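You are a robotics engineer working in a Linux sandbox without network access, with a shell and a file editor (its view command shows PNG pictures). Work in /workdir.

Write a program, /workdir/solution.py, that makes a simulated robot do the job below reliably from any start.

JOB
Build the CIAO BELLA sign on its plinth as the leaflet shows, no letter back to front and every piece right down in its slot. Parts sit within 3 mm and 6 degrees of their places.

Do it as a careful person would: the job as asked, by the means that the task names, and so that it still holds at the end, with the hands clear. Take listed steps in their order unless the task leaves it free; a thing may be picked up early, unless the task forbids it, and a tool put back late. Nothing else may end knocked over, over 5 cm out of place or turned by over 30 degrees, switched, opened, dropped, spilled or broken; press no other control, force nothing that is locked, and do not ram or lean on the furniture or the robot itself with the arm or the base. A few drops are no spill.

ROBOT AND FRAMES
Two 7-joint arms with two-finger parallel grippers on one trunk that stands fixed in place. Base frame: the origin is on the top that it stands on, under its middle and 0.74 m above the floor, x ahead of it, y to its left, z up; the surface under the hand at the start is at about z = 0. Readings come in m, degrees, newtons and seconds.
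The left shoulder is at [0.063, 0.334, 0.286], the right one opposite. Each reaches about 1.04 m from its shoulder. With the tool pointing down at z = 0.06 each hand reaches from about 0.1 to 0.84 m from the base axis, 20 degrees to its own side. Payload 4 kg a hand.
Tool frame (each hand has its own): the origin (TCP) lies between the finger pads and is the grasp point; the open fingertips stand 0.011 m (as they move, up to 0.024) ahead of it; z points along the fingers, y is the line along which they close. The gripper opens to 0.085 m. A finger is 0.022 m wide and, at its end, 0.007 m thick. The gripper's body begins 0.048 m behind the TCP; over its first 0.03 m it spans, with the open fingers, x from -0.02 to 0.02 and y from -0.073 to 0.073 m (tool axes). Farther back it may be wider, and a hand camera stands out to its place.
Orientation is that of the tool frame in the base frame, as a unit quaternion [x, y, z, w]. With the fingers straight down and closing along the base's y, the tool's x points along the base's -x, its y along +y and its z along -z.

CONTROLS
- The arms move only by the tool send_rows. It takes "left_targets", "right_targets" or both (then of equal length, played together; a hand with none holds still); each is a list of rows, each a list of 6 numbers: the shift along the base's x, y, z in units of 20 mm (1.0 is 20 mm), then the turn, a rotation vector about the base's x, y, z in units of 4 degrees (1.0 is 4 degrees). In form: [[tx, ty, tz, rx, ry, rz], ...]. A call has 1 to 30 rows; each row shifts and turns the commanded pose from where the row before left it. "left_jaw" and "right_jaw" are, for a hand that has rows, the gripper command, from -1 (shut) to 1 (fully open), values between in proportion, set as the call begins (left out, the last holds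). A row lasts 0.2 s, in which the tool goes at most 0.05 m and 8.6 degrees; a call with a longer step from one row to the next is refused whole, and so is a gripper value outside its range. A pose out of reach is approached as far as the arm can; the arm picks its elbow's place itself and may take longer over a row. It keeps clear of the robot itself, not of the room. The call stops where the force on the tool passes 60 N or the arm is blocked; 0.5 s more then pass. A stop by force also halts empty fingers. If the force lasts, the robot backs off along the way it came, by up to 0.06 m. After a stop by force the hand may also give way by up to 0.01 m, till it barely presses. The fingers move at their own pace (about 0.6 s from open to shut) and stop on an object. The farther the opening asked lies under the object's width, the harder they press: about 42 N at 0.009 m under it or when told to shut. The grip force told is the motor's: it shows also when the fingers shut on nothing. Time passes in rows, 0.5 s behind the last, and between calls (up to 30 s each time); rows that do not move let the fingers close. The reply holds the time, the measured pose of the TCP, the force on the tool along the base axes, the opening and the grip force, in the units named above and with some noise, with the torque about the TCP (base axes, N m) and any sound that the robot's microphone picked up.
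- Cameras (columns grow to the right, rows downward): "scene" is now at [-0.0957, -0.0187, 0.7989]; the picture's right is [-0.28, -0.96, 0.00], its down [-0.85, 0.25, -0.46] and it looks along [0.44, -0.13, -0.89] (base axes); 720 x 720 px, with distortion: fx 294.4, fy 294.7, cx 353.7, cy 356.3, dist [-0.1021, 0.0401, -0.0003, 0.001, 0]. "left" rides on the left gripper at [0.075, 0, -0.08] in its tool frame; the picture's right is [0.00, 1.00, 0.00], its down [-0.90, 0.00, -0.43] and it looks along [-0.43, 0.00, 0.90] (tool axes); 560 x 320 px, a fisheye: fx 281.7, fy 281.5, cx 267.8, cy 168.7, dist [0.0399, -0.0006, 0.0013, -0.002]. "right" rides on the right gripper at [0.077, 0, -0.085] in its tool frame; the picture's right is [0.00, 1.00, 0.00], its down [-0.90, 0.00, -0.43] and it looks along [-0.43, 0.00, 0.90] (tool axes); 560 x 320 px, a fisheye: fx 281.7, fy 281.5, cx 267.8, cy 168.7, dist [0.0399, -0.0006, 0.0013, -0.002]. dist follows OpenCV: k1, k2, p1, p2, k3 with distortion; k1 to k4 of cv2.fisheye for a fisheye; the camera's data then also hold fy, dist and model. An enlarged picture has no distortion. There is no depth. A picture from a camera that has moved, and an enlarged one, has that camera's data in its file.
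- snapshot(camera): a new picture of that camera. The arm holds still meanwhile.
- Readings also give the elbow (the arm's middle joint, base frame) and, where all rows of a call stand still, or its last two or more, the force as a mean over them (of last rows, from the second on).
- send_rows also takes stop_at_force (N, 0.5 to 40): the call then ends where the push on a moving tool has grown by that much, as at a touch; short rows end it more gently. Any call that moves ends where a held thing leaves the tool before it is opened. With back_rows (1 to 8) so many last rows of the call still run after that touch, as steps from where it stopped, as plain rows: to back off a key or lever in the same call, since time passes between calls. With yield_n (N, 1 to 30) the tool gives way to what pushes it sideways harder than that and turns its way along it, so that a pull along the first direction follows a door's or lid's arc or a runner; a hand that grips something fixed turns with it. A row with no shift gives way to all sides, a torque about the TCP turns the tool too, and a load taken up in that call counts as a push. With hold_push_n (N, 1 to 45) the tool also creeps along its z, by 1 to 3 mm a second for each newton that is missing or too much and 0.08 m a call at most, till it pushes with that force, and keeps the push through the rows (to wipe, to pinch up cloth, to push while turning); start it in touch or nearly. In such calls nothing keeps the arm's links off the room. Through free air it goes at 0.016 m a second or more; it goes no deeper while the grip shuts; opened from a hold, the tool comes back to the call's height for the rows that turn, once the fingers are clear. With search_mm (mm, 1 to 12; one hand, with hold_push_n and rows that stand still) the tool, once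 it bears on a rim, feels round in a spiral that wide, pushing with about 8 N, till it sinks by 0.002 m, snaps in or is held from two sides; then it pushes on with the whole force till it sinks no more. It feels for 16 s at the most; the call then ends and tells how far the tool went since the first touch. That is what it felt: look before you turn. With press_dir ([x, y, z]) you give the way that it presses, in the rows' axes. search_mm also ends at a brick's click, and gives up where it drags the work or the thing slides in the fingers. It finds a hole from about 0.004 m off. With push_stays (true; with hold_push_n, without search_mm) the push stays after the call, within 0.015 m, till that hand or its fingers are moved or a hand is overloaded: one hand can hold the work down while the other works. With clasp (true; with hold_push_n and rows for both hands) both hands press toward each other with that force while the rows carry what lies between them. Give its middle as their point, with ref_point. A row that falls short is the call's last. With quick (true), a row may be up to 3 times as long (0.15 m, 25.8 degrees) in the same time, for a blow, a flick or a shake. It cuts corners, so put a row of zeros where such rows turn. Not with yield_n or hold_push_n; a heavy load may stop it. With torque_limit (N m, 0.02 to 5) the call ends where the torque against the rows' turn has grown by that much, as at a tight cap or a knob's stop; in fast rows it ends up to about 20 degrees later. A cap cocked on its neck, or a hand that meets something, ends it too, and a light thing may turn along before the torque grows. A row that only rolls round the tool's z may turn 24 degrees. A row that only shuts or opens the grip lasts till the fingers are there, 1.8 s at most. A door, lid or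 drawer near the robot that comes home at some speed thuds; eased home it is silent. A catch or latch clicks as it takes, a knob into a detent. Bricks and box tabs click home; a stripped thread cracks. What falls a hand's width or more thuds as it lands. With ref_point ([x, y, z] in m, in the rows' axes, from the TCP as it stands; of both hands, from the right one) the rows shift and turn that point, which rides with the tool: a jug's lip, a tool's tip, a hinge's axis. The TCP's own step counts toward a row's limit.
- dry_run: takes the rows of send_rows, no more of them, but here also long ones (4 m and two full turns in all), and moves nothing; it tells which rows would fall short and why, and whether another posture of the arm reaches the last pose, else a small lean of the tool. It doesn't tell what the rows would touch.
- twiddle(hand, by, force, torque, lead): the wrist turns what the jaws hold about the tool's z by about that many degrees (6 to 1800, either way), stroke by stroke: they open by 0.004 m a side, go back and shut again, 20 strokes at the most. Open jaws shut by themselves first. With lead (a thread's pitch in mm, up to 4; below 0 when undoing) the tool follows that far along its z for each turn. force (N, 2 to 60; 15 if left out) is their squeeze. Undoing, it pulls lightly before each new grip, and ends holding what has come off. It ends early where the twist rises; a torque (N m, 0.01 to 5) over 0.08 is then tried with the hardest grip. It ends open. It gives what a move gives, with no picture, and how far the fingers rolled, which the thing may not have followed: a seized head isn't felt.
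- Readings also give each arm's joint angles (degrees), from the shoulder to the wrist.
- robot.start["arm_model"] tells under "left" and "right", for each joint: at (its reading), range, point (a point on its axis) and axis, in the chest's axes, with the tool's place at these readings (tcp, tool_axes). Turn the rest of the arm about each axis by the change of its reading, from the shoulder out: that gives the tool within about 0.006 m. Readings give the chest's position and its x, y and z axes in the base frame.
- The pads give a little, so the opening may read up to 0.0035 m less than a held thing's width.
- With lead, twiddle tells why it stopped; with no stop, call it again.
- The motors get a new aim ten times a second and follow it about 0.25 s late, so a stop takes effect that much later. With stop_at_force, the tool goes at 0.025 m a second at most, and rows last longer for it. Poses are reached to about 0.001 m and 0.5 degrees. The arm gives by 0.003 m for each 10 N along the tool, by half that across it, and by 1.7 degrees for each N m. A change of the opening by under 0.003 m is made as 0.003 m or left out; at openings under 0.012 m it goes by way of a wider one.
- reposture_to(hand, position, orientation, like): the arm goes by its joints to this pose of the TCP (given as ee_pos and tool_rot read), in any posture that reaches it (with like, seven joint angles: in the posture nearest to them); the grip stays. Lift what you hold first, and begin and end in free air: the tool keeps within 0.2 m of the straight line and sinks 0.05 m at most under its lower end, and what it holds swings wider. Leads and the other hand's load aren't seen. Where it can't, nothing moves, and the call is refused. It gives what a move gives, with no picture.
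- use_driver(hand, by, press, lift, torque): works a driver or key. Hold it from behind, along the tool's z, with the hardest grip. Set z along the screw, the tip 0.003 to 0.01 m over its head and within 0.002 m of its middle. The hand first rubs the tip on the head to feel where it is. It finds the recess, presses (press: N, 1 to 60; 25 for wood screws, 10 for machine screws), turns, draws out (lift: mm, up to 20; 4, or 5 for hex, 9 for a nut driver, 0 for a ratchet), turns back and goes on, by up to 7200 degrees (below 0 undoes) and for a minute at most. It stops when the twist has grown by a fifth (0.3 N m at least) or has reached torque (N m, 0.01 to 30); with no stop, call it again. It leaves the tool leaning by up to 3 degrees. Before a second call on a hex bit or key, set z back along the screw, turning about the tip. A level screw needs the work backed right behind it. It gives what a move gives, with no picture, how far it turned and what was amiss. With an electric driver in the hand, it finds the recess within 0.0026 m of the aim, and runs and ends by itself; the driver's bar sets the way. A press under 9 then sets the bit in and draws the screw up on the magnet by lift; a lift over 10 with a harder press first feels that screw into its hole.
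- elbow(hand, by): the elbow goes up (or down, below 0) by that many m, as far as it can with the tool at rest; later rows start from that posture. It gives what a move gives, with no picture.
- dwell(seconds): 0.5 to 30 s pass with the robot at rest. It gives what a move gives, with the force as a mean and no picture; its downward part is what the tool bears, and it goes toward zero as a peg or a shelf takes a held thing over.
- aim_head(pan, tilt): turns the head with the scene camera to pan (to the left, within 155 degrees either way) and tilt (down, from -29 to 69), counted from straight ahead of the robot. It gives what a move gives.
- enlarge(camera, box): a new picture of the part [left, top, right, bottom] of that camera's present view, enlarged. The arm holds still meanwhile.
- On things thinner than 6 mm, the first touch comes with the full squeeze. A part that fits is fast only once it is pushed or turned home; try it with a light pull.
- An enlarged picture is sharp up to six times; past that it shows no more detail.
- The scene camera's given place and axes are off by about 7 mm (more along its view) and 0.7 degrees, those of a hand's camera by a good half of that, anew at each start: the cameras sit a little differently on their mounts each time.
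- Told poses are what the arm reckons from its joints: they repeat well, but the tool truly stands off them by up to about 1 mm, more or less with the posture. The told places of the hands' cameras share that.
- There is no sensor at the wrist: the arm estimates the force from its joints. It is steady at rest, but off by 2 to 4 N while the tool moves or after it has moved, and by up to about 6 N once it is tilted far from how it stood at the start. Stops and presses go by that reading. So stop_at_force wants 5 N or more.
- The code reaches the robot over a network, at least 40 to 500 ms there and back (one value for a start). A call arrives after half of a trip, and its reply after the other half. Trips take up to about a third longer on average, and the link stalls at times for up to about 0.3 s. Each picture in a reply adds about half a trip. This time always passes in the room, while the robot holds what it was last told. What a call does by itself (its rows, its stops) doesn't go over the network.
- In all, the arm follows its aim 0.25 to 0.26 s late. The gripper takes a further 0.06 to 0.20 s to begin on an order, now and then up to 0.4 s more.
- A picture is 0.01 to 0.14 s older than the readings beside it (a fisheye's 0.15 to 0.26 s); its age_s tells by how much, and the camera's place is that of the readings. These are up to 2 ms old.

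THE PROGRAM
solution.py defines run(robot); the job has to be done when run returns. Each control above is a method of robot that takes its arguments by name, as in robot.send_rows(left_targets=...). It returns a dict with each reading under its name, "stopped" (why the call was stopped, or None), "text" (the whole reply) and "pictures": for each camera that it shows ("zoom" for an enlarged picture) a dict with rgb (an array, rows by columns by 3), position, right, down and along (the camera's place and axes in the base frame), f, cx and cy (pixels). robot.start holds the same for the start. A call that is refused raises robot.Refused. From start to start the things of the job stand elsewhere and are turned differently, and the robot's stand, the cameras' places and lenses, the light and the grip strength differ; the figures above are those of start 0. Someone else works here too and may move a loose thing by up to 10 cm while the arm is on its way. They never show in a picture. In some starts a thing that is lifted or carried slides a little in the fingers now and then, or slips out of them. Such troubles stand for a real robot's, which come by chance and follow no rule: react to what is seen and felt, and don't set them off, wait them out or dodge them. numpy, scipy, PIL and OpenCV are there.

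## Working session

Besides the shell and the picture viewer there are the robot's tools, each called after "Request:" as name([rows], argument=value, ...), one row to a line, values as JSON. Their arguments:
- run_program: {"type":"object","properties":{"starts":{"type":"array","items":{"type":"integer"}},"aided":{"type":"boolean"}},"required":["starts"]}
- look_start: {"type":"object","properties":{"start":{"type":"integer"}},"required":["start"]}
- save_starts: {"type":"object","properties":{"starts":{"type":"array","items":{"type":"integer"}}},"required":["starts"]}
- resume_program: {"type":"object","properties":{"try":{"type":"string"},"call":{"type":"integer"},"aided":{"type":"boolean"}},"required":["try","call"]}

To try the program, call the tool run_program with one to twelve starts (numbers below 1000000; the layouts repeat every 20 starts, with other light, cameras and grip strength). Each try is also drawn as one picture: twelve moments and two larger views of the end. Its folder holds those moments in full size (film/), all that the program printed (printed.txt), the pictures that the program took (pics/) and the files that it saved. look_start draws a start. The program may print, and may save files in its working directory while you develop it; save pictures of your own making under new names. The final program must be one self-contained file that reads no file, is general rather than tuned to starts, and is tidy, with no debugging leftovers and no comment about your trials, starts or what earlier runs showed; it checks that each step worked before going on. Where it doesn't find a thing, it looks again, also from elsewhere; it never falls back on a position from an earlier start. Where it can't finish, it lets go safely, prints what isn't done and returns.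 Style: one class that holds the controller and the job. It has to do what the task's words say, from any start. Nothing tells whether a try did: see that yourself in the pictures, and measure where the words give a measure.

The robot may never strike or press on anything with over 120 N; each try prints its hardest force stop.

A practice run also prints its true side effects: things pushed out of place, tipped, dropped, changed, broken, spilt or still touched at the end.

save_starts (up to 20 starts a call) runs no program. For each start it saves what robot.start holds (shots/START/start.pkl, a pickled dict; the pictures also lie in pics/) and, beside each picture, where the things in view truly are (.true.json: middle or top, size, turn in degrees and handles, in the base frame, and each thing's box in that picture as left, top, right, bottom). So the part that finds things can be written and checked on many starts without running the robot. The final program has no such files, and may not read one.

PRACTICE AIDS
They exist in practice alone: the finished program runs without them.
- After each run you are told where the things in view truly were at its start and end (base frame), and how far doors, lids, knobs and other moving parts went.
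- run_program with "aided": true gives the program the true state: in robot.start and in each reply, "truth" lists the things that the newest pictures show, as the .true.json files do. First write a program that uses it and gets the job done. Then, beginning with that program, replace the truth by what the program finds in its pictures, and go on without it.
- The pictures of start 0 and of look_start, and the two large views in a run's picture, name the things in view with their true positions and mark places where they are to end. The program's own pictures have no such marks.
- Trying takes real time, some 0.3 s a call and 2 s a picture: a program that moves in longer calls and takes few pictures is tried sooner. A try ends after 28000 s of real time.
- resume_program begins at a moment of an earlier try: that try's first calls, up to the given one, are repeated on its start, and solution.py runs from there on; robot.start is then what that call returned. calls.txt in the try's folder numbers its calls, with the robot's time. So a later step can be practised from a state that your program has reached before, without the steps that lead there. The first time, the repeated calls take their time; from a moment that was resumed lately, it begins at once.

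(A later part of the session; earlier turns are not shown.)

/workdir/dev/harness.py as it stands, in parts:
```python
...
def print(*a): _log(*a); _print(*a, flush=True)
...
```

View /workdir/runs/025_start69/film.png

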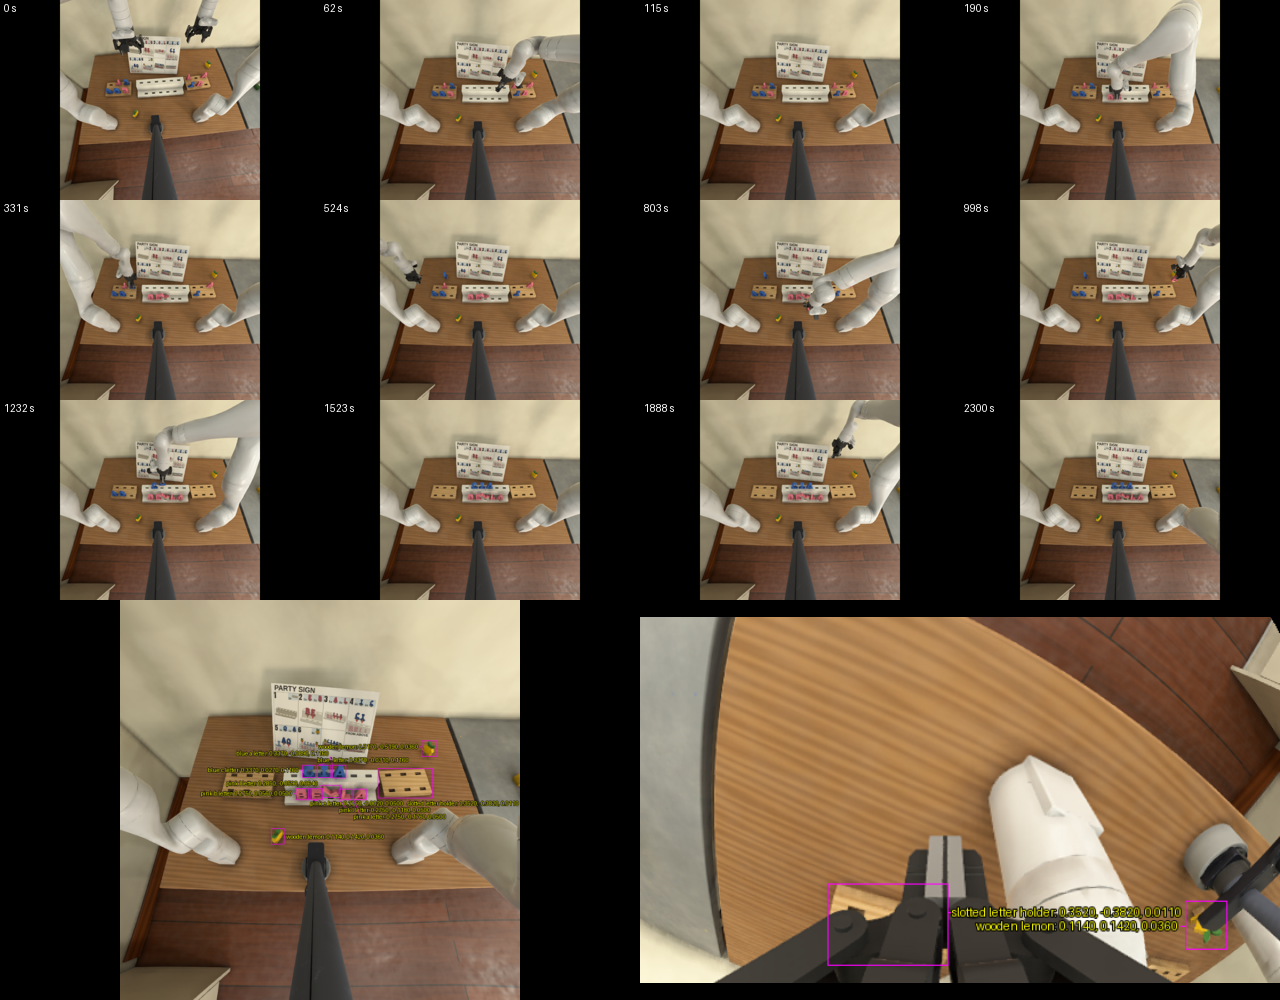

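```bash
cd /workdir && sed -n 45,125p runs/025_start69/log.txt | cut -c1-210
```

```text
[103 192s]   follow [0, 0, -1] 10  off [ 0.3  0.  -0.2] F [-2.7, -3.2, 12.5] w 0.0159 20.6 1.2s
[108 204s] reposture right True [  34.  -21.   77.   99.   20.   86. -124.] -> [ -65.    0.    0.   98.    0.   82. -100.]
[110 204s] survey (486.0 -16.0 0.0 h-96.0 l0.0) 0.78
[110 204s]   check B0.09 E0.07
[113 216s] APPROACH True pink L (385.7 -311.8 20.4 h-86.9 l0.2) d0.14 s1.00 right lean 0 w16 cost 1.3 ('low', 2) [ -12.   19.  -22.  122.   11.   41. -104.]
[114 216s]   loose pink L (385.5 -311.8 22.0 h-86.3 l0.1) d0.04 s1.00 moved [ 0.1 -0.2  1.6]
[117 222s]   follow  off [-0.1  0.2  0.3] F [0.9, -1.1, -1.8] w 0.0159 20.0 1.4s
[120 226s] DROP pink L (283.6 -77.9 153.0 h-89.5 l0.4)
[122 229s]   forget pink L (275.2 -59.9 122.4 h-89.8 l0.0) d0.04 s1.00
[122 229s] Setback: the pink L slipped out of the fingers.
[127 239s] reposture right True [ -29.   -1.   35.   99.    1.   82. -100.] -> [ -65.    0.    0.   98.    0.   82. -100.]
[129 239s] survey (486.0 -16.0 0.0 h-96.0 l0.0) 0.78
[130 239s] TRUTH pink l letter [0.282, -0.052, 0.066] -90.0
[131 239s]   rec upright scene 131 [ 0.278 -0.048  0.06 ] pink L h102 l0 d0.62 | pink L h-119 l0 d0.62 | pink L h-78 l0 d0.69
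[131 239s]   rec fallen scene 131 [ 0.278 -0.048  0.06 ] pink L h-109 l50 d0.49 | pink L h70 l51 d0.55 | pink L h84 l49 d0.59
[131 239s]   rec leaning scene 131 [ 0.278 -0.048  0.06 ] pink L h-90 l27 d0.09 | pink L h-90 l27 d0.09 | pink L h56 l35 d0.51
[131 239s]   + scene pink L? (285.8 -63.5 38.6 h-90.1 l27.0) d0.09 s0.98 
[131 239s]   check B0.09 E0.10
[133 239s] inspect [ 0.286 -0.049  0.067]
[135 267s]   forget pink L? (285.8 -63.5 38.6 h-90.1 l27.0) d0.09 s0.98
[137 267s]   rec upright right 137 [ 0.317 -0.027  0.12 ] pink L h102 l0 d0.81 | pink L h-90 l0 d0.86 | pink L h10 l0 d0.89
[137 267s]   rec fallen right 137 [ 0.317 -0.027  0.12 ] pink L h111 l90 d0.74 | pink L h2 l179 d0.76 | pink L h30 l90 d0.78
[137 267s]   rec leaning right 137 [ 0.317 -0.027  0.12 ] pink L h-35 l107 d0.67 | pink L h121 l125 d0.76 | pink L h-167 l122 d0.82
[137 267s]   + right pink L? (337.5 3.5 157.2 h-35.3 l107.2) d0.67 s0.58 
[137 267s] inspect [ 0.333 -0.027  0.148]
[140 292s] reposture right True [ 26.  23. -52.  94.  28.  76.  62.] -> [62. 16.  0. 95. 10. 70. 80.]
[140 292s]   forget pink L? (337.5 3.5 157.2 h-35.3 l107.2) d0.67 s0.58
[142 292s]   rec upright right 142 [ 0.28  -0.047  0.06 ] pink L h58 l0 d0.64 | pink E h74 l0 d0.68 | pink E h-103 l0 d0.68
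[142 292s]   rec fallen right 142 [ 0.28  -0.047  0.06 ] pink L h88 l50 d0.43 | pink L h90 l51 d0.45 | pink L h-88 l52 d0.46
[142 292s]   rec leaning right 142 [ 0.28  -0.047  0.06 ] pink L h-89 l28 d0.17 | pink L h-46 l49 d0.46 | pink L h-78 l21 d0.47
[142 292s]   + right pink L (284.1 -65.5 38.4 h-89.4 l27.6) d0.17 s0.97 
[142 292s] plans 0 cpu 0 pink L (382.6 284.2 19.6 h89.0 l0.4) d0.07 s1.00
[142 292s] plans 0 cpu 1 pink L (284.1 -65.5 38.4 h-89.4 l27.6) d0.17 s0.97
[145 322s] reposture right True [ 28. -15.  76. 100.  15.  84.  61.] -> [-65.   0.   0.  98.   0.  82.  80.]
[148 327s] APPROACH True blue C (380.2 216.1 20.1 h88.0 l0.3) d0.09 s0.98 left lean 0 w16 cost 2.4 (500.0 290.0 16.0 h0.0 l0.0) [  27.   19.    7.  120.   -3.   41. -106.]
[149 327s]   loose blue C (378.2 214.2 22.0 h87.9 l0.0) d0.11 s0.99 moved [-2.   1.9  1.9]
[152 333s]   follow  off [-0.   0.2  0.1] F [0.1, -0.2, 1.4] w 0.0159 20.1 1.4s
[157 338s]   held d0.16 slid [0.7 0.4 0.5] [-0.2  0.1  0. ] 
[159 342s]   follow 7 STOP off [-0.1  0.3  5.5] F [-0.4, 0.3, 1.6] w 0.0159 19.8 2.4s
[161 342s]   held d0.19 slid [-0.9 -0.   0.8] [-0.   1.3 -0.1] 
[167 352s] survey (486.0 -16.0 0.0 h-96.0 l0.0) 0.78
[167 352s]   check B0.09 E0.06
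[167 352s] plans 0 cpu 0 pink L (382.6 284.2 19.6 h89.0 l0.4) d0.07 s1.00
[167 352s] plans 0 cpu 1 pink L (284.1 -65.5 38.4 h-89.4 l27.6) d0.17 s0.97
[170 369s] APPROACH True pink L (382.6 284.2 19.6 h89.0 l0.4) d0.07 s1.00 left lean 0 w0 cost -3.2 (382.6 484.2 19.6 h89.0 l0.4) [  1.  14. -11. 120.   4.  46. -15.]
[171 369s]   loose pink L (380.1 284.2 22.0 h87.6 l0.2) d0.13 s1.00 moved [-0.1  2.5  2.4]
[172 371s]   follow  off [ 0.8  0.8 -0.1] F [0.2, 0.4, -0.7] w 0.0 14.3 1.8s
[174 374s]   follow 5 STOP off [0.3 0.1 6.8] F [-0.2, 1.1, 3.2] w 0.0 15.4 1.8s
[175 380s]   follow 5 [0, 0, -1]  off [ -0.1   0.2 -40.9] F [-0.7, -0.8, 1.0] w 0.0 14.0 6.3s
[176 382s]   forget pink L (380.1 284.2 22.0 h87.6 l0.2) d0.13 s1.00
[180 385s] survey (486.0 -16.0 0.0 h-96.0 l0.0) 0.78
[181 385s] TRUTH pink l letter [0.382, 0.285, 0.046] 88.0
[182 385s]   + scene pink L (382.6 285.1 19.8 h89.3 l0.3) d0.09 s1.00 
[182 385s]   check B0.09 E0.07
[182 385s] plans 0 cpu 1 pink L (284.1 -65.5 38.4 h-89.4 l27.6) d0.17 s0.97
[182 385s] plans 0 cpu 0 pink L (382.6 285.1 19.8 h89.3 l0.3) d0.09 s1.00
[185 403s] APPROACH True pink L (382.6 285.1 19.8 h89.3 l0.3) d0.09 s1.00 left lean 0 w0 cost -3.3 (402.6 285.1 19.8 h89.3 l0.3) [-14.  16. -29. 119.  11.  47. -22.]
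[186 403s]   loose pink L (380.0 285.4 22.1 h88.0 l0.2) d0.14 s1.00 moved [0.3 2.6 2.2]
[187 406s]   follow  off [ 0.1 -0.1  0.4] F [1.9, 1.2, -1.7] w 0.0 15.9 2.5s
[189 409s]   follow 5 STOP off [-0.1 -0.2  6.8] F [0.3, 1.2, 3.2] w 0.0 16.6 1.9s
[190 415s]   follow 5 [0, 0, -1]  off [ 0.1 -0.3 -0.3] F [-1.5, 1.5, 3.9] w 0.0 9.6 6.3s
[191 417s]   forget pink L (380.0 285.4 22.1 h88.0 l0.2) d0.14 s1.00
[195 420s] survey (486.0 -16.0 0.0 h-96.0 l0.0) 0.78
[196 420s] TRUTH pink l letter [0.381, 0.285, 0.046] 88.0
[197 420s]   + scene pink L (381.7 284.9 20.3 h89.2 l0.3) d0.08 s1.00 
[197 420s]   check B0.09 E0.07
[197 420s] plans 0 cpu 1 pink L (284.1 -65.5 38.4 h-89.4 l27.6) d0.17 s0.97
[197 420s] plans 0 cpu 0 pink L (381.7 284.9 20.3 h89.2 l0.3) d0.08 s1.00
[200 439s] APPROACH True pink L (381.7 284.9 20.3 h89.2 l0.3) d0.08 s1.00 left lean 0 w0 cost -3.2 (381.6 484.9 20.3 h89.2 l0.3) [-14.  16. -29. 119.  11.  47. -22.]
[201 439s]   loose pink L (379.5 285.6 22.0 h87.8 l0.2) d0.15 s1.00 moved [0.7 2.1 1.7]
[202 442s]   follow  off [-0.2 -0.5 -0.6] F [0.6, 1.4, -1.0] w 0.0 16.3 2.4s
[204 445s]   follow 5 STOP off [ 0.3 -0.5  6.7] F [0.6, 0.0, 2.5] w 0.0 16.1 1.8s
[205 451s]   follow 5 [0, 0, -1]  off [ -0.    0.1 -43.7] F [-0.5, -0.9, -0.2] w 0.0 16.1 6.4s
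[206 453s]   forget pink L (379.5 285.6 22.0 h87.8 l0.2) d0.15 s1.00
[210 455s] survey (486.0 -16.0 0.0 h-96.0 l0.0) 0.78
[211 455s] TRUTH pink l letter [0.381, 0.285, 0.046] 88.0
[212 455s]   + scene pink L (381.7 285.0 20.3 h89.2 l0.3) d0.07 s1.00 
[212 455s]   check B0.09 E0.07
[212 455s] plans 0 cpu 1 pink L (284.1 -65.5 38.4 h-89.4 l27.6) d0.17 s0.97
[212 455s] plans 0 cpu 0 pink L (381.7 285.0 20.3 h89.2 l0.3) d0.07 s1.00
[215 478s] reposture left True [-26.  19. -44. 119.  18.  48. -29.] -> [ 10.  14.   0. 120.  -0.  46. -10.]
```

```bash
cd /workdir && sed -n 222,282p runs/025_start69/log.txt | cut -c1-210; echo ...; sed -n 368,490p runs/025_start69/log.txt | cut -c1-190
```

```text
[336 740s]   check B0.09 E0.07
[336 740s] plans 0 cpu 1 pink L (284.1 -65.5 38.4 h-89.4 l27.6) d0.17 s0.97
[339 752s] APPROACH True pink L (382.1 285.7 20.0 h89.2 l0.3) d0.09 s1.00 left lean 0 w16 cost 2.1 ('low', 3) [ -5.  19. -19. 122.  10.  41.  70.]
[340 752s]   loose pink L (381.5 286.4 22.0 h87.5 l0.1) d0.07 s1.00 moved [0.8 0.6 1.9]
[343 757s]   follow  off [0.1 0.1 0.2] F [0.9, 0.8, 1.9] w 0.0159 19.9 1.5s
[346 765s] DROP pink L (285.1 -60.8 152.7 h-117.0 l0.1)
[348 768s]   forget pink L (277.3 -109.7 152.9 h-94.0 l0.3) d0.07 s1.00
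[348 768s] Setback: the pink L slipped out of the fingers.
[351 777s] reposture left True [  38.  -27.   72.  100.   25.   90. -133.] -> [ -65.    0.    0.   98.    0.   82. -100.]
[353 777s] survey (486.0 -16.0 0.0 h-96.0 l0.0) 0.78
[354 777s] TRUTH pink l letter [0.218, -0.086, 0.023] -68.0
[355 777s]   rec upright scene 355 [ 0.226 -0.071  0.03 ] pink A h22 l0 d0.81 | pink L h-167 l0 d0.84 | pink L h-32 l0 d0.85
[355 777s]   rec fallen scene 355 [ 0.226 -0.071  0.03 ] pink L h-66 l90 d0.50 | pink L h129 l52 d0.71 | pink L h15 l119 d0.80
[355 777s]   rec leaning scene 355 [ 0.226 -0.071  0.03 ] pink L h-68 l108 d0.18 | pink L h-68 l109 d0.28 | pink L h-68 l117 d0.33
[355 777s]   + scene pink L? (239.2 -75.5 28.7 h-68.4 l107.6) d0.18 s1.00 
[355 777s]   check B0.09 E0.08
[357 777s] inspect [ 0.212 -0.089  0.019]
[360 806s] reposture right True [ 35.  12. -48. 135.  30.  39.  78.] -> [ 77.   7.   0. 136.  16.  35.  94.]
[360 806s]   forget pink L? (239.2 -75.5 28.7 h-68.4 l107.6) d0.18 s1.00
[362 806s]   rec upright right 362 [ 0.233 -0.085  0.03 ] pink L h-68 l0 d0.58 | pink A h18 l0 d0.80 | pink L h-160 l0 d0.81
[362 806s]   rec fallen right 362 [ 0.233 -0.085  0.03 ] pink L h-66 l90 d0.41 | pink L h-141 l51 d0.64 | pink L h-152 l89 d0.64
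[362 806s]   rec leaning right 362 [ 0.233 -0.085  0.03 ] pink L h-69 l107 d0.14 | pink L h-72 l136 d0.37 | pink L h-62 l145 d0.40
[362 806s]   + right pink L (240.3 -75.1 27.9 h-68.6 l107.5) d0.14 s0.95 
[362 806s] plans 0 cpu 1 pink L (284.1 -65.5 38.4 h-89.4 l27.6) d0.17 s0.97
[362 806s] plans 3 cpu 5 pink L (240.3 -75.1 27.9 h-68.6 l107.5) d0.14 s0.95
[365 837s] reposture right True [  3.  -4.  65. 100.   4.  82.  89.] -> [-65.   0.   0.  98.   0.  82.  93.]
[369 851s] reposture left True [ 43.  50. -65. 117.  77.  69.   7.] -> [ 85.  30.   0. 119.  43.  31.  35.]
[370 851s] APPROACH True pink L (240.3 -75.1 27.9 h-68.6 l107.5) d0.14 s0.95 left lean 22 w36 cost 9.3 (124.0 -137.7 9.0 h150.0 l90.0) [ 83.  30.  -1. 118.  43.  32.  35.]
[371 851s]   loose pink L (239.9 -75.1 28.6 h-68.6 l107.3) d0.07 s1.00 moved [0.1 0.9 0.1]
[374 856s]   follow  off [-0.2  0.1  0.6] F [0.0, 0.6, 0.4] w 0.0367 20.0 1.4s
[378 867s] reposture left True [ 105.   35.   37.  101.  -26.   53. -117.] -> [  81.   32.    0.  100.    0.   48. -141.]
[380 867s]   held d0.19 slid [ 0.5 -1.  -0.7] [-1.7  0.3 -0. ] 
[382 874s]   follow 7 STOP off [0.1 0.4 3.3] F [0.8, 1.2, 1.0] w 0.0367 20.1 2.5s
[384 874s]   held d0.25 slid [-0.3  0.2  0.4] [ 0.4 -0.2 -0.2] 
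[389 890s] reposture left True [ -10.   -2.   55.   99.    2.   82. -101.] -> [ -65.    0.    0.   98.    0.   82. -100.]
[391 890s] survey (486.0 -16.0 0.0 h-96.0 l0.0) 0.78
[391 890s]   check B0.09 E0.09
[391 890s] plans 0 cpu 1 pink L (284.1 -65.5 38.4 h-89.4 l27.6) d0.17 s0.97
[394 903s] APPROACH True pink L (124.5 -137.2 9.0 h150.0 l90.0) d0.25 s0.96 right lean 45 w50 cost 8.6 (620.0 -310.0 16.0 h150.0 l0.0) [ 61.  44.  -6. 109.  -1.  71.  -7.]
[395 903s]   loose pink L (126.6 -135.2 9.5 h149.9 l90.2) d0.02 s0.88 moved [-0.9  0.5  2.8]
[398 909s]   follow  off [ 0.1 -0.1 -0.3] F [0.0, 0.1, -1.7] w 0.05 19.6 1.4s
[403 916s]   held d0.26 slid [-0.1 -0.3 -2. ] [ 0.9 -0.1 -0.3] 
[405 923s]   follow 7 STOP off [-0.2  0.   4.4] F [0.6, -2.9, -2.4] w 0.05 19.7 2.5s
[407 923s]   held d0.23 slid [-0.4 -0.4 -0.2] [-0.  -0.1 -0.2] 
[413 933s] survey (486.0 -16.0 0.0 h-96.0 l0.0) 0.78
[413 933s]   check B0.10 E0.09
[413 933s] plans 0 cpu 1 pink L (284.1 -65.5 38.4 h-89.4 l27.6) d0.17 s0.97
[416 944s] APPROACH True pink L (620.4 -309.7 16.0 h150.0 l0.0) d0.23 s1.00 right lean 12 w16 cost 2.7 ('low', 3) [ -1.  53.   2.  57.  -7.  81. -26.]
[417 944s]   loose pink L (620.7 -310.5 16.0 h150.0 l0.1) d0.07 s1.00 moved [-0.6  0.5 -0. ]
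[420 951s]   follow  off [-0.1  0.3 -0.6] F [0.0, -1.4, 0.4] w 0.0159 19.5 1.5s
[424 961s] reposture right True [ 30.  20. -30. 113.  18.  61.  20.] -> [ 54.  17.   0. 114.   8.  59.  32.]
[426 961s]   held d0.14 slid [-2.7  0.4 -5.4] [ 0.2  4.2 -0.2] in slot (-2.0 1.0 91.4 h-0.1 l4.2) plinth moved [-0.9 -0.5 -0.6] agree [0.98 0.97]
[429 964s]   held d0.13 slid [-0.8  0.1  0.8] [-0.  -0.1 -0. ] in slot (-0.1 -0.5 46.0 h-0.2 l0.4) plinth moved [-0.3 -0.  -0.4] agree [0.96 0.93]
[431 968s]   follow 6 STOP off [0.4 1.  3.2] F [-1.3, 0.1, -1.4] w 0.0159 20.3 2.1s
[432 969s]   follow [0, 0, -1] 10  off [ 0.   0.  -0.1] F [-0.1, -0.8, 11.1] w 0.0159 20.1 1.2s
[437 980s] reposture right True [  4.  -4.  66. 100.   3.  82.  24.] -> [-65.   0.   0.  98.   0.  82.  27.]
[439 980s] survey (486.0 -16.0 0.0 h-96.0 l0.0) 0.77
[439 980s]   check B0.09 E0.14 L0.11
[442 990s] APPROACH True pink A (396.4 -448.9 19.3 h93.7 l0.3) d0.04 s1.00 right lean 0 w16 cost 1.9 ('low', 4) [-18.  20.   2. 118.  -1.  41. 114.]
[443 990s]   loose pink A (394.6 -447.0 21.9 h93.0 l0.1) d0.03 s1.00 moved [1.9 1.7 2.5]
[446 996s]   follow  off [ 0.3 -0.2  0.7] F [-0.5, -0.8, 1.7] w 0.0159 19.8 1.5s
...
[614 1310s] APPROACH True blue O (306.9 286.5 21.4 h88.1 l0.2) d0.09 s0.99 right lean 0 w16 cost 1.4 ('high', 4) [68. 58. -1. 44.  1. 79. 20.]
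[615 1310s]   loose blue O (307.3 287.8 22.0 h88.1 l0.0) d0.17 s0.97 moved [ 1.3 -0.4  0.6]
[618 1316s]   follow  off [-0.2  0.2 -0.2] F [0.6, -1.2, -3.5] w 0.0159 19.7 1.4s
[621 1318s] stop: stopped in row 11 (right hand): the held thing left the tool; the commanded pose is now the measured one
[621 1320s]   forget blue O (367.2 -84.6 194.4 h89.6 l0.1) d0.17 s0.97
[621 1320s] Setback: the blue O slipped out of the fingers.
[624 1328s] reposture right True [-6. -3. 58. 99.  2. 82. 49.] -> [-65.   0.   0.  98.   0.  82.  51.]
[626 1328s] survey (486.0 -16.0 0.0 h-96.0 l0.0) 0.77
[627 1328s] TRUTH blue o letter [0.375, 0.012, 0.024] 90.0
[627 1328s]   check B0.09 E0.05 A0.14 I0.09 L0.13 A0.11 C0.10
[629 1328s] inspect [ 0.367 -0.085  0.03 ]
[633 1338s]   rec upright right 633 [0.376 0.045 0.03 ] blue C h-90 l0 d0.46 | blue C h90 l0 d0.51 | blue I h90 l0 d0.55
[633 1338s]   rec fallen right 633 [0.376 0.045 0.03 ] blue O h-93 l95 d0.38 | blue O h88 l2 d0.46 | blue O h-88 l94 d0.46
[633 1338s]   rec leaning right 633 [0.376 0.045 0.03 ] blue O h92 l22 d0.37 | blue O h-90 l110 d0.39 | blue O h-123 l96 d0.51
[633 1338s]   + right blue O? (376.8 27.0 6.9 h92.2 l21.7) d0.37 s0.76 
[633 1338s] inspect [0.376 0.015 0.037]
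[636 1357s] reposture right True [-29.  -1.  35.  99.   1.  82.  23.] -> [-65.   0.   0.  98.   0.  82.  24.]
[638 1361s]   forget blue O? (376.8 27.0 6.9 h92.2 l21.7) d0.37 s0.76
[639 1361s] inspect [ 0.39 -0.17  0.03]
[644 1374s] inspect [ 0.373 -0.21   0.03 ]
[648 1387s] reposture right True [  66.   22.   54.  101.   -8.   78. -139.] -> [  26.   17.    0.   99.    6.   78. -158.]
[649 1387s] inspect [ 0.54 -0.22  0.03]
[652 1390s] inspect [ 0.54 -0.17  0.03]
[655 1394s] inspect [ 0.54 -0.12  0.03]
[655 1394s] inspect [ 0.59 -0.07  0.03]
[655 1394s] inspect [ 0.54 -0.02  0.03]
[655 1394s] inspect [0.59 0.03 0.03]
[655 1394s] inspect [0.54 0.08 0.03]
[655 1394s] inspect [0.59 0.13 0.03]
[658 1402s] reposture right True [-34.  -1.  32.  99.   0.  82. -87.] -> [-65.   0.   0.  98.   0.  82. -87.]
[661 1408s] inspect [0.39 0.13 0.03]
[665 1421s] reposture left True [ -3.  23. -57. 124.  40.  44. 100.] -> [ 41.  13.   0. 125.  11.  35. 130.]
[666 1421s] inspect [0.373 0.09  0.03 ]
[670 1424s]   rec upright left 670 [0.378 0.002 0.03 ] blue O h91 l0 d0.64 | blue C h-96 l0 d0.65 | blue I h-8 l0 d0.74
[670 1424s]   rec fallen left 670 [0.378 0.002 0.03 ] blue O h-92 l94 d0.61 | blue O h87 l0 d0.62 | blue O h-8 l90 d0.79
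[670 1424s]   rec leaning left 670 [0.378 0.002 0.03 ] blue O h-93 l110 d0.60 | blue O h-95 l81 d0.63 | blue O h174 l62 d0.70
[670 1424s]   + left blue O? (373.7 -9.1 39.9 h-93.0 l110.2) d0.60 s0.55 
[670 1424s] inspect [0.374 0.021 0.029]
[672 1436s]   forget blue O? (373.7 -9.1 39.9 h-93.0 l110.2) d0.60 s0.55
[674 1436s]   rec upright left 674 [0.38  0.036 0.03 ] blue C h93 l0 d0.62 | blue O h92 l0 d0.66 | blue I h1 l0 d0.70
[674 1436s]   rec fallen left 674 [0.38  0.036 0.03 ] blue O h-92 l95 d0.53 | blue O h93 l0 d0.68 | blue O h90 l90 d0.88
[674 1436s]   rec leaning left 674 [0.38  0.036 0.03 ] blue O h90 l75 d0.68 | blue O h92 l76 d0.70 | blue O h89 l60 d0.74
[674 1436s]   + left blue O? (375.4 -11.5 25.4 h-92.1 l94.6) d0.53 s0.46 
[674 1436s] inspect [0.376 0.02  0.023]
[678 1457s] reposture left True [  67.   13.   48.  114.  -22.   55. -103.] -> [  28.   11.    0.  112.  -10.   52. -116.]
[678 1457s]   forget blue O? (375.4 -11.5 25.4 h-92.1 l94.6) d0.53 s0.46
[680 1457s]   rec upright left 680 [0.375 0.047 0.03 ] blue A h72 l0 d0.48 | blue O h74 l0 d0.53 | blue C h-103 l0 d0.53
[680 1457s]   rec fallen left 680 [0.375 0.047 0.03 ] blue O h-89 l95 d0.51 | blue O h79 l1 d0.51 | blue O h-5 l90 d0.63
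[680 1457s]   rec leaning left 680 [0.375 0.047 0.03 ] blue O h5 l38 d0.54 | blue O h-89 l109 d0.56 | blue O h93 l12 d0.57
[680 1457s]   + left blue A? (369.4 20.5 16.4 h72.3 l0.0) d0.48 s0.42 
[680 1457s] inspect [0.369 0.02  0.048]
[683 1476s] reposture left True [  8.  21. -38.  95.  -2.  62.  66.] -> [ 35.  16.   0.  96. -16.  64.  79.]
[683 1476s]   forget blue A? (369.4 20.5 16.4 h72.3 l0.0) d0.48 s0.42
[685 1476s]   rec upright left 685 [0.375 0.006 0.03 ] blue O h91 l0 d0.42 | blue C h91 l0 d0.48 | blue O h2 l0 d0.60
[685 1476s]   rec fallen left 685 [0.375 0.006 0.03 ] blue O h91 l1 d0.37 | blue O h-65 l95 d0.48 | blue O h6 l90 d0.79
[685 1476s]   rec leaning left 685 [0.375 0.006 0.03 ] blue O h-99 l123 d0.52 | blue O h90 l50 d0.58 | blue O h-78 l113 d0.59
[685 1476s]   + left blue O? (372.7 18.7 16.4 h90.8 l1.3) d0.37 s0.61 
[685 1476s] inspect [ 0.09 -0.02  0.03]
[688 1495s] reposture left True [-4. -2. 59. 99.  2. 82. 77.] -> [-65.   0.   0.  98.   0.  82.  79.]
[692 1510s] reposture right True [ 62. -10. -39. 130.   2.  52. 128.] -> [109.  -8.   0. 130.  10.  53. 115.]
[693 1510s] inspect [0.372 0.019 0.048]
[696 1523s] reposture right True [ 26. -14.  77. 100.  13.  84.  84.] -> [-65.   0.   0.  98.   0.  82. 100.]
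[698 1528s]   forget blue O? (372.7 18.7 16.4 h90.8 l1.3) d0.37 s0.61
[700 1528s]   rec upright left 700 [0.379 0.042 0.03 ] blue O h92 l0 d0.60 | blue C h93 l0 d0.63 | blue C h-91 l0 d0.70
[700 1528s]   rec fallen left 700 [0.379 0.042 0.03 ] blue O h-93 l95 d0.44 | blue O h92 l1 d0.60 | blue O h88 l90 d0.91
[700 1528s]   rec leaning left 700 [0.379 0.042 0.03 ] blue O h90 l59 d0.68 | blue O h6 l54 d0.74 | blue O h-146 l107 d0.74
[700 1528s]   + left blue O? (375.4 -11.4 25.4 h-92.7 l94.6) d0.44 s0.46 
[700 1528s] inspect [0.376 0.02  0.023]
[703 1547s]   forget blue O? (375.4 -11.4 25.4 h-92.7 l94.6) d0.44 s0.46
[705 1547s]   rec upright left 705 [0.376 0.048 0.03 ] blue C h-102 l0 d0.44 | blue O h77 l0 d0.45 | blue A h79 l0 d0.49
[705 1547s]   rec fallen left 705 [0.376 0.048 0.03 ] blue O h-90 l95 d0.44 | blue O h79 l1 d0.47 | blue O h-5 l90 d0.61
[705 1547s]   rec leaning left 705 [0.376 0.048 0.03 ] blue O h4 l24 d0.50 | blue O h-78 l141 d0.51 | blue O h-77 l96 d0.52
[705 1547s]   + left blue C? (369.2 20.6 15.9 h-102.4 l0.1) d0.44 s0.42 
[705 1547s] inspect [0.369 0.021 0.048]
[707 1560s]   forget blue C? (369.2 20.6 15.9 h-102.4 l0.1) d0.44 s0.42
[709 1560s]   rec upright left 709 [0.373 0.033 0.03 ] blue C h88 l0 d0.54 | blue O h88 l0 d0.58 | blue A h90 l0 d0.59
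[709 1560s]   rec fallen left 709 [0.373 0.033 0.03 ] blue O h-115 l95 d0.40 | blue O h-3 l90 d0.48 | blue O h88 l2 d0.55
[709 1560s]   rec leaning left 709 [0.373 0.033 0.03 ] blue O h88 l14 d0.32 | blue O h-96 l135 d0.35 | blue O h82 l71 d0.47
[709 1560s]   + left blue O? (369.2 18.0 -0.1 h87.6 l14.2) d0.32 s0.74 
[709 1560s] inspect [ 0.09 -0.42  0.03]
[712 1580s] reposture left True [  18.   -8.   76.  100.    8.   82. -103.] -> [-65.   0.   0.  98.   0.  82. -95.]
[715 1588s] reposture right True [-85. -15.  32. 133.   2.  66. -40.] -> [-125.  -11.    0.  132.   -5.   67.  -28.]
[716 1588s] inspect [0.372 0.011 0.031]
[721 1601s]   forget blue O? (369.2 18.0 -0.1 h87.6 l14.2) d0.32 s0.74
[723 1601s]   rec upright left 723 [0.378 0.003 0.03 ] blue O h92 l0 d0.38 | blue C h92 l0 d0.49 | blue A h106 l0 d0.60
[723 1601s]   rec fallen left 723 [0.378 0.003 0.03 ] blue O h91 l0 d0.40 | blue O h-83 l95 d0.56 | blue O h-111 l95 d0.70
[723 1601s]   rec leaning left 723 [0.378 0.003 0.03 ] blue O h-4 l37 d0.58 | blue O h-175 l113 d0.61 | blue O h91 l51 d0.63
[723 1601s]   + left blue O? (371.8 19.1 16.1 h91.5 l0.0) d0.38 s0.52 
[723 1601s] inspect [0.372 0.019 0.048]
[725 1619s]   forget blue O? (371.8 19.1 16.1 h91.5 l0.0) d0.38 s0.52
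[727 1619s]   rec upright left 727 [0.376 0.048 0.03 ] blue A h70 l0 d0.44 | blue A h54 l0 d0.55 | blue C h-97 l0 d0.59
[727 1619s]   rec fallen left 727 [0.376 0.048 0.03 ] blue O h-92 l95 d0.31 | blue O h73 l1 d0.52 | blue O h-6 l90 d0.59
[727 1619s]   rec leaning left 727 [0.376 0.048 0.03 ] blue O h-93 l123 d0.34 | blue O h-57 l123 d0.55 | blue O h6 l38 d0.62
[727 1619s]   + left blue O? (373.8 -13.2 25.5 h-91.6 l94.9) d0.31 s0.51 
[727 1619s] inspect [0.374 0.019 0.023]
[729 1635s]   forget blue O? (373.8 -13.2 25.5 h-91.6 l94.9) d0.31 s0.51
[731 1635s]   rec upright left 731 [0.375 0.033 0.03 ] blue I h-0 l0 d0.82 | blue C h-0 l0 d0.85
[731 1635s]   rec fallen left 731 [0.375 0.033 0.03 ] blue O h92 l90 d0.84 | blue O h177 l94 d0.88
[731 1635s]   rec leaning left 731 [0.375 0.033 0.03 ] blue O h-179 l150 d0.77 | blue O h-69 l81 d0.79 | blue O h41 l64 d0.81
[731 1635s]   + left blue O? (358.0 10.4 59.4 h-178.6 l150.0) d0.77 s0.28 
[731 1635s] inspect [ 0.09 -0.62  0.03]
[734 1653s] reposture left True [-14.  -2.  50.  99.   2.  82.  24.] -> [-65.   0.   0.  98.   0.  82.  26.]
[737 1656s] inspect [0.357 0.026 0.032]
[737 1656s] inspect [0.357 0.026 0.032]
[737 1656s] inspect [0.357 0.026 0.032]
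[737 1656s] inspect [ 0.14 -0.62  0.03]
[740 1658s] inspect [0.357 0.026 0.032]
[740 1658s] inspect [0.357 0.026 0.032]
[740 1658s] inspect [0.357 0.026 0.032]
[740 1658s] inspect [ 0.54 -0.57  0.03]
[743 1662s] inspect [0.357 0.026 0.032]
[743 1662s] inspect [0.357 0.026 0.032]
[743 1662s] inspect [0.357 0.026 0.032]
[743 1662s] inspect [0.14 0.38 0.03]
[748 1675s] reposture left True [-78.   3.  62. 135. -10.  68.  -9.] -> [-136.    3.    0.  133.   -9.   67.  -14.]
[749 1675s] inspect [0.357 0.026 0.032]
[749 1675s] inspect [0.357 0.026 0.032]
[749 1675s] inspect [0.357 0.026 0.032]
[749 1675s] inspect [0.14 0.58 0.03]
[752 1678s] inspect [0.357 0.026 0.032]
[752 1678s] inspect [0.357 0.026 0.032]
[752 1678s] inspect [0.357 0.026 0.032]
[752 1678s] Setback: the blue O is not to be found.
```

```bash
cd /workdir && python - <<'P'
import glob,re
tot=0;runs=0
for d in sorted(glob.glob('runs/0[12]*_start*/log.txt')):
    L=open(d).read().split('\n')
    if d[5:8]<'015': continue
    runs+=1
    for i,l in enumerate(L):
        if 'slipped out' in l and not any('DROP' in x for x in L[max(0,i-4):i]):
            tot+=1
            ap=[x for x in L[:i] if 'APPROACH' in x][-1]
            prev=[x for x in L[max(0,i-3):i] if 'stop:' in x or 'forget' in x]
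            tr=[x for x in L[i:i+5] if 'TRUTH' in x]
            print(d[5:17], re.sub(r' +',' ',' '.join(p[:95] for p in prev)).replace('(right hand): the held thing left the tool; the commanded pose','').replace('(left hand): the held thing left the tool; the commanded pose','')[:150], '|', re.search(r'(left|right) lean \S+ w\S+',ap).group(0), tr[0].split('TRUTH')[1] if tr else '')
print(tot,runs)
P
```

```text
015_start10/ [325 1047s] stop: stopped in row 8 (right hand): the held thing left the tool; the commanded po [325 1049s] forget blue C (157.9 -28.1 193.0 h-9.2 l12 | right lean 10 w18  blue c letter [0.185, -0.016, 0.009] -127.0 blue i letter [0.367, -0.416, 0.046] -86.0
015_start10/ [344 1107s] stop: stopped in row 5 (left hand): the held thing left the tool; the commanded pos [344 1108s] forget blue C (202.4 -29.8 53.8 h-127.7 l9 | left lean 1 w50  blue c letter [0.185, -0.018, 0.009] -129.0
015_start13/ [420 1067s] stop: stopped in row 11 (left hand): the held thing left the tool; the commanded po [420 1071s] forget yellow lemon (393.0 439.4 133.3 h95 | left lean 0 w16  wooden lemon [0.398, 0.454, 0.036] 109.0
016_start20/ [230 449s] stop: stopped in row 7  [230 451s] forget pink A (362.8 -146.4 155.0 h90.0 l0.0) d0.10 s1.00 | left lean 0 w16 
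017_start0/l [90 222s] stop: stopped in row 28 (right hand): the held thing left the tool; the commanded pos [90 230s] forget pink A (371.8 -693.9 121.5 h139.7 l15 | right lean 35 w50 
017_start0/l [120 305s] stop: stopped in row 1 (right hand): the held thing left the tool; the commanded pos [120 307s] forget pink A (378.5 -745.0 105.5 h49.4 l91 | right lean 1 w24  pink a letter [0.304, -0.725, 0.009] 76.0
022_start56/ [338 584s] stop: stopped in row 17 (left hand): the held thing left the tool; the commanded pos [338 588s] forget yellow lemon (335.6 490.1 152.1 h26. | left lean 0 w16  wooden lemon [0.384, 0.537, 0.026] 37.0
022_start57/ [125 315s] stop: stopped  is now [125 317s] forget pink B (539.8 -250.2 112.4 h-179.9 l0.3) d0.04 s0.95 | right lean 45 w50  pink b letter [0.539, -0.25, 0.04] -180.0
022_start58/ [157 286s] stop: stopped in row 7  [157 288s] forget pink E (501.4 290.3 112.1 h179.8 l0.3) d0.03 s1.00 | left lean 0 w16  pink e letter [0.497, 0.262, 0.009] 64.0
022_start61/ [209 436s] stop: stopped in row 7 (right hand): the held thing left the tool; the commanded pos [209 438s] forget pink E (418.1 -228.7 104.3 h0.1 l90. | right lean 45 w50  pink e letter [0.362, -0.213, 0.009] 175.0
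022_start61/ [632 1314s] stop: stopped in row 9 (left hand): the held thing left the tool; the commanded pos [632 1317s] forget yellow lemon (343.4 228.0 139.4 h13 | left lean 0 w16  wooden lemon [0.403, 0.268, 0.026] -150.0
022_start61/ [698 1449s] stop: stopped in row 6 (left hand): the held thing left the tool; the commanded pos [698 1452s] forget yellow lemon (419.6 385.6 129.7 h13 | left lean 0 w16  wooden lemon [0.519, 0.257, 0.029] -68.0
025_start66/ [559 1169s] stop: stopped in row 4 (right hand): the held thing left the tool; the commanded po [559 1171s] forget yellow lemon (88.5 152.6 118.7 h137 | right lean 0 w16  wooden lemon [0.171, 0.115, 0.036] 152.0
025_start69/ [621 1318s] stop: stopped in row 11 (right hand): the held thing left the tool; the commanded p [621 1320s] forget blue O (367.2 -84.6 194.4 h89.6 l0. | right lean 0 w16  blue o letter [0.375, 0.012, 0.024] 90.0
025_start75/ [348 840s] stop: stopped in row 13 (right hand): the held thing left the tool; the commanded po [348 844s] forget pink E (380.7 -68.7 153.2 h160.8 l0. | right lean 0 w16  pink e letter [0.408, -0.005, 0.009] -26.0
025_start78/ [113 225s] stop: stopped in row 26 (left hand): the held thing left the tool; the commanded pos [113 231s] forget pink B (461.3 7.5 112.9 h-20.8 l7.4) | left lean 45 w50  pink b letter [0.408, 0.024, 0.034] 0.0
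025_start78/ [140 323s] stop: stopped in row 6 (right hand): the held thing left the tool; the commanded pos [140 325s] forget pink B (427.4 22.8 86.6 h-0.3 l52.4) | right lean 12 w18  pink b letter [0.416, 0.024, 0.023] 179.0
025_start78/ [166 375s] stop: stopped in row 5  [166 377s] forget pink B (447.8 30.1 121.8 h162.4 l94.7) d0.06 s1.00 | left lean 6 w18  pink b letter [0.405, 0.027, 0.009] -102.0
18 63
```

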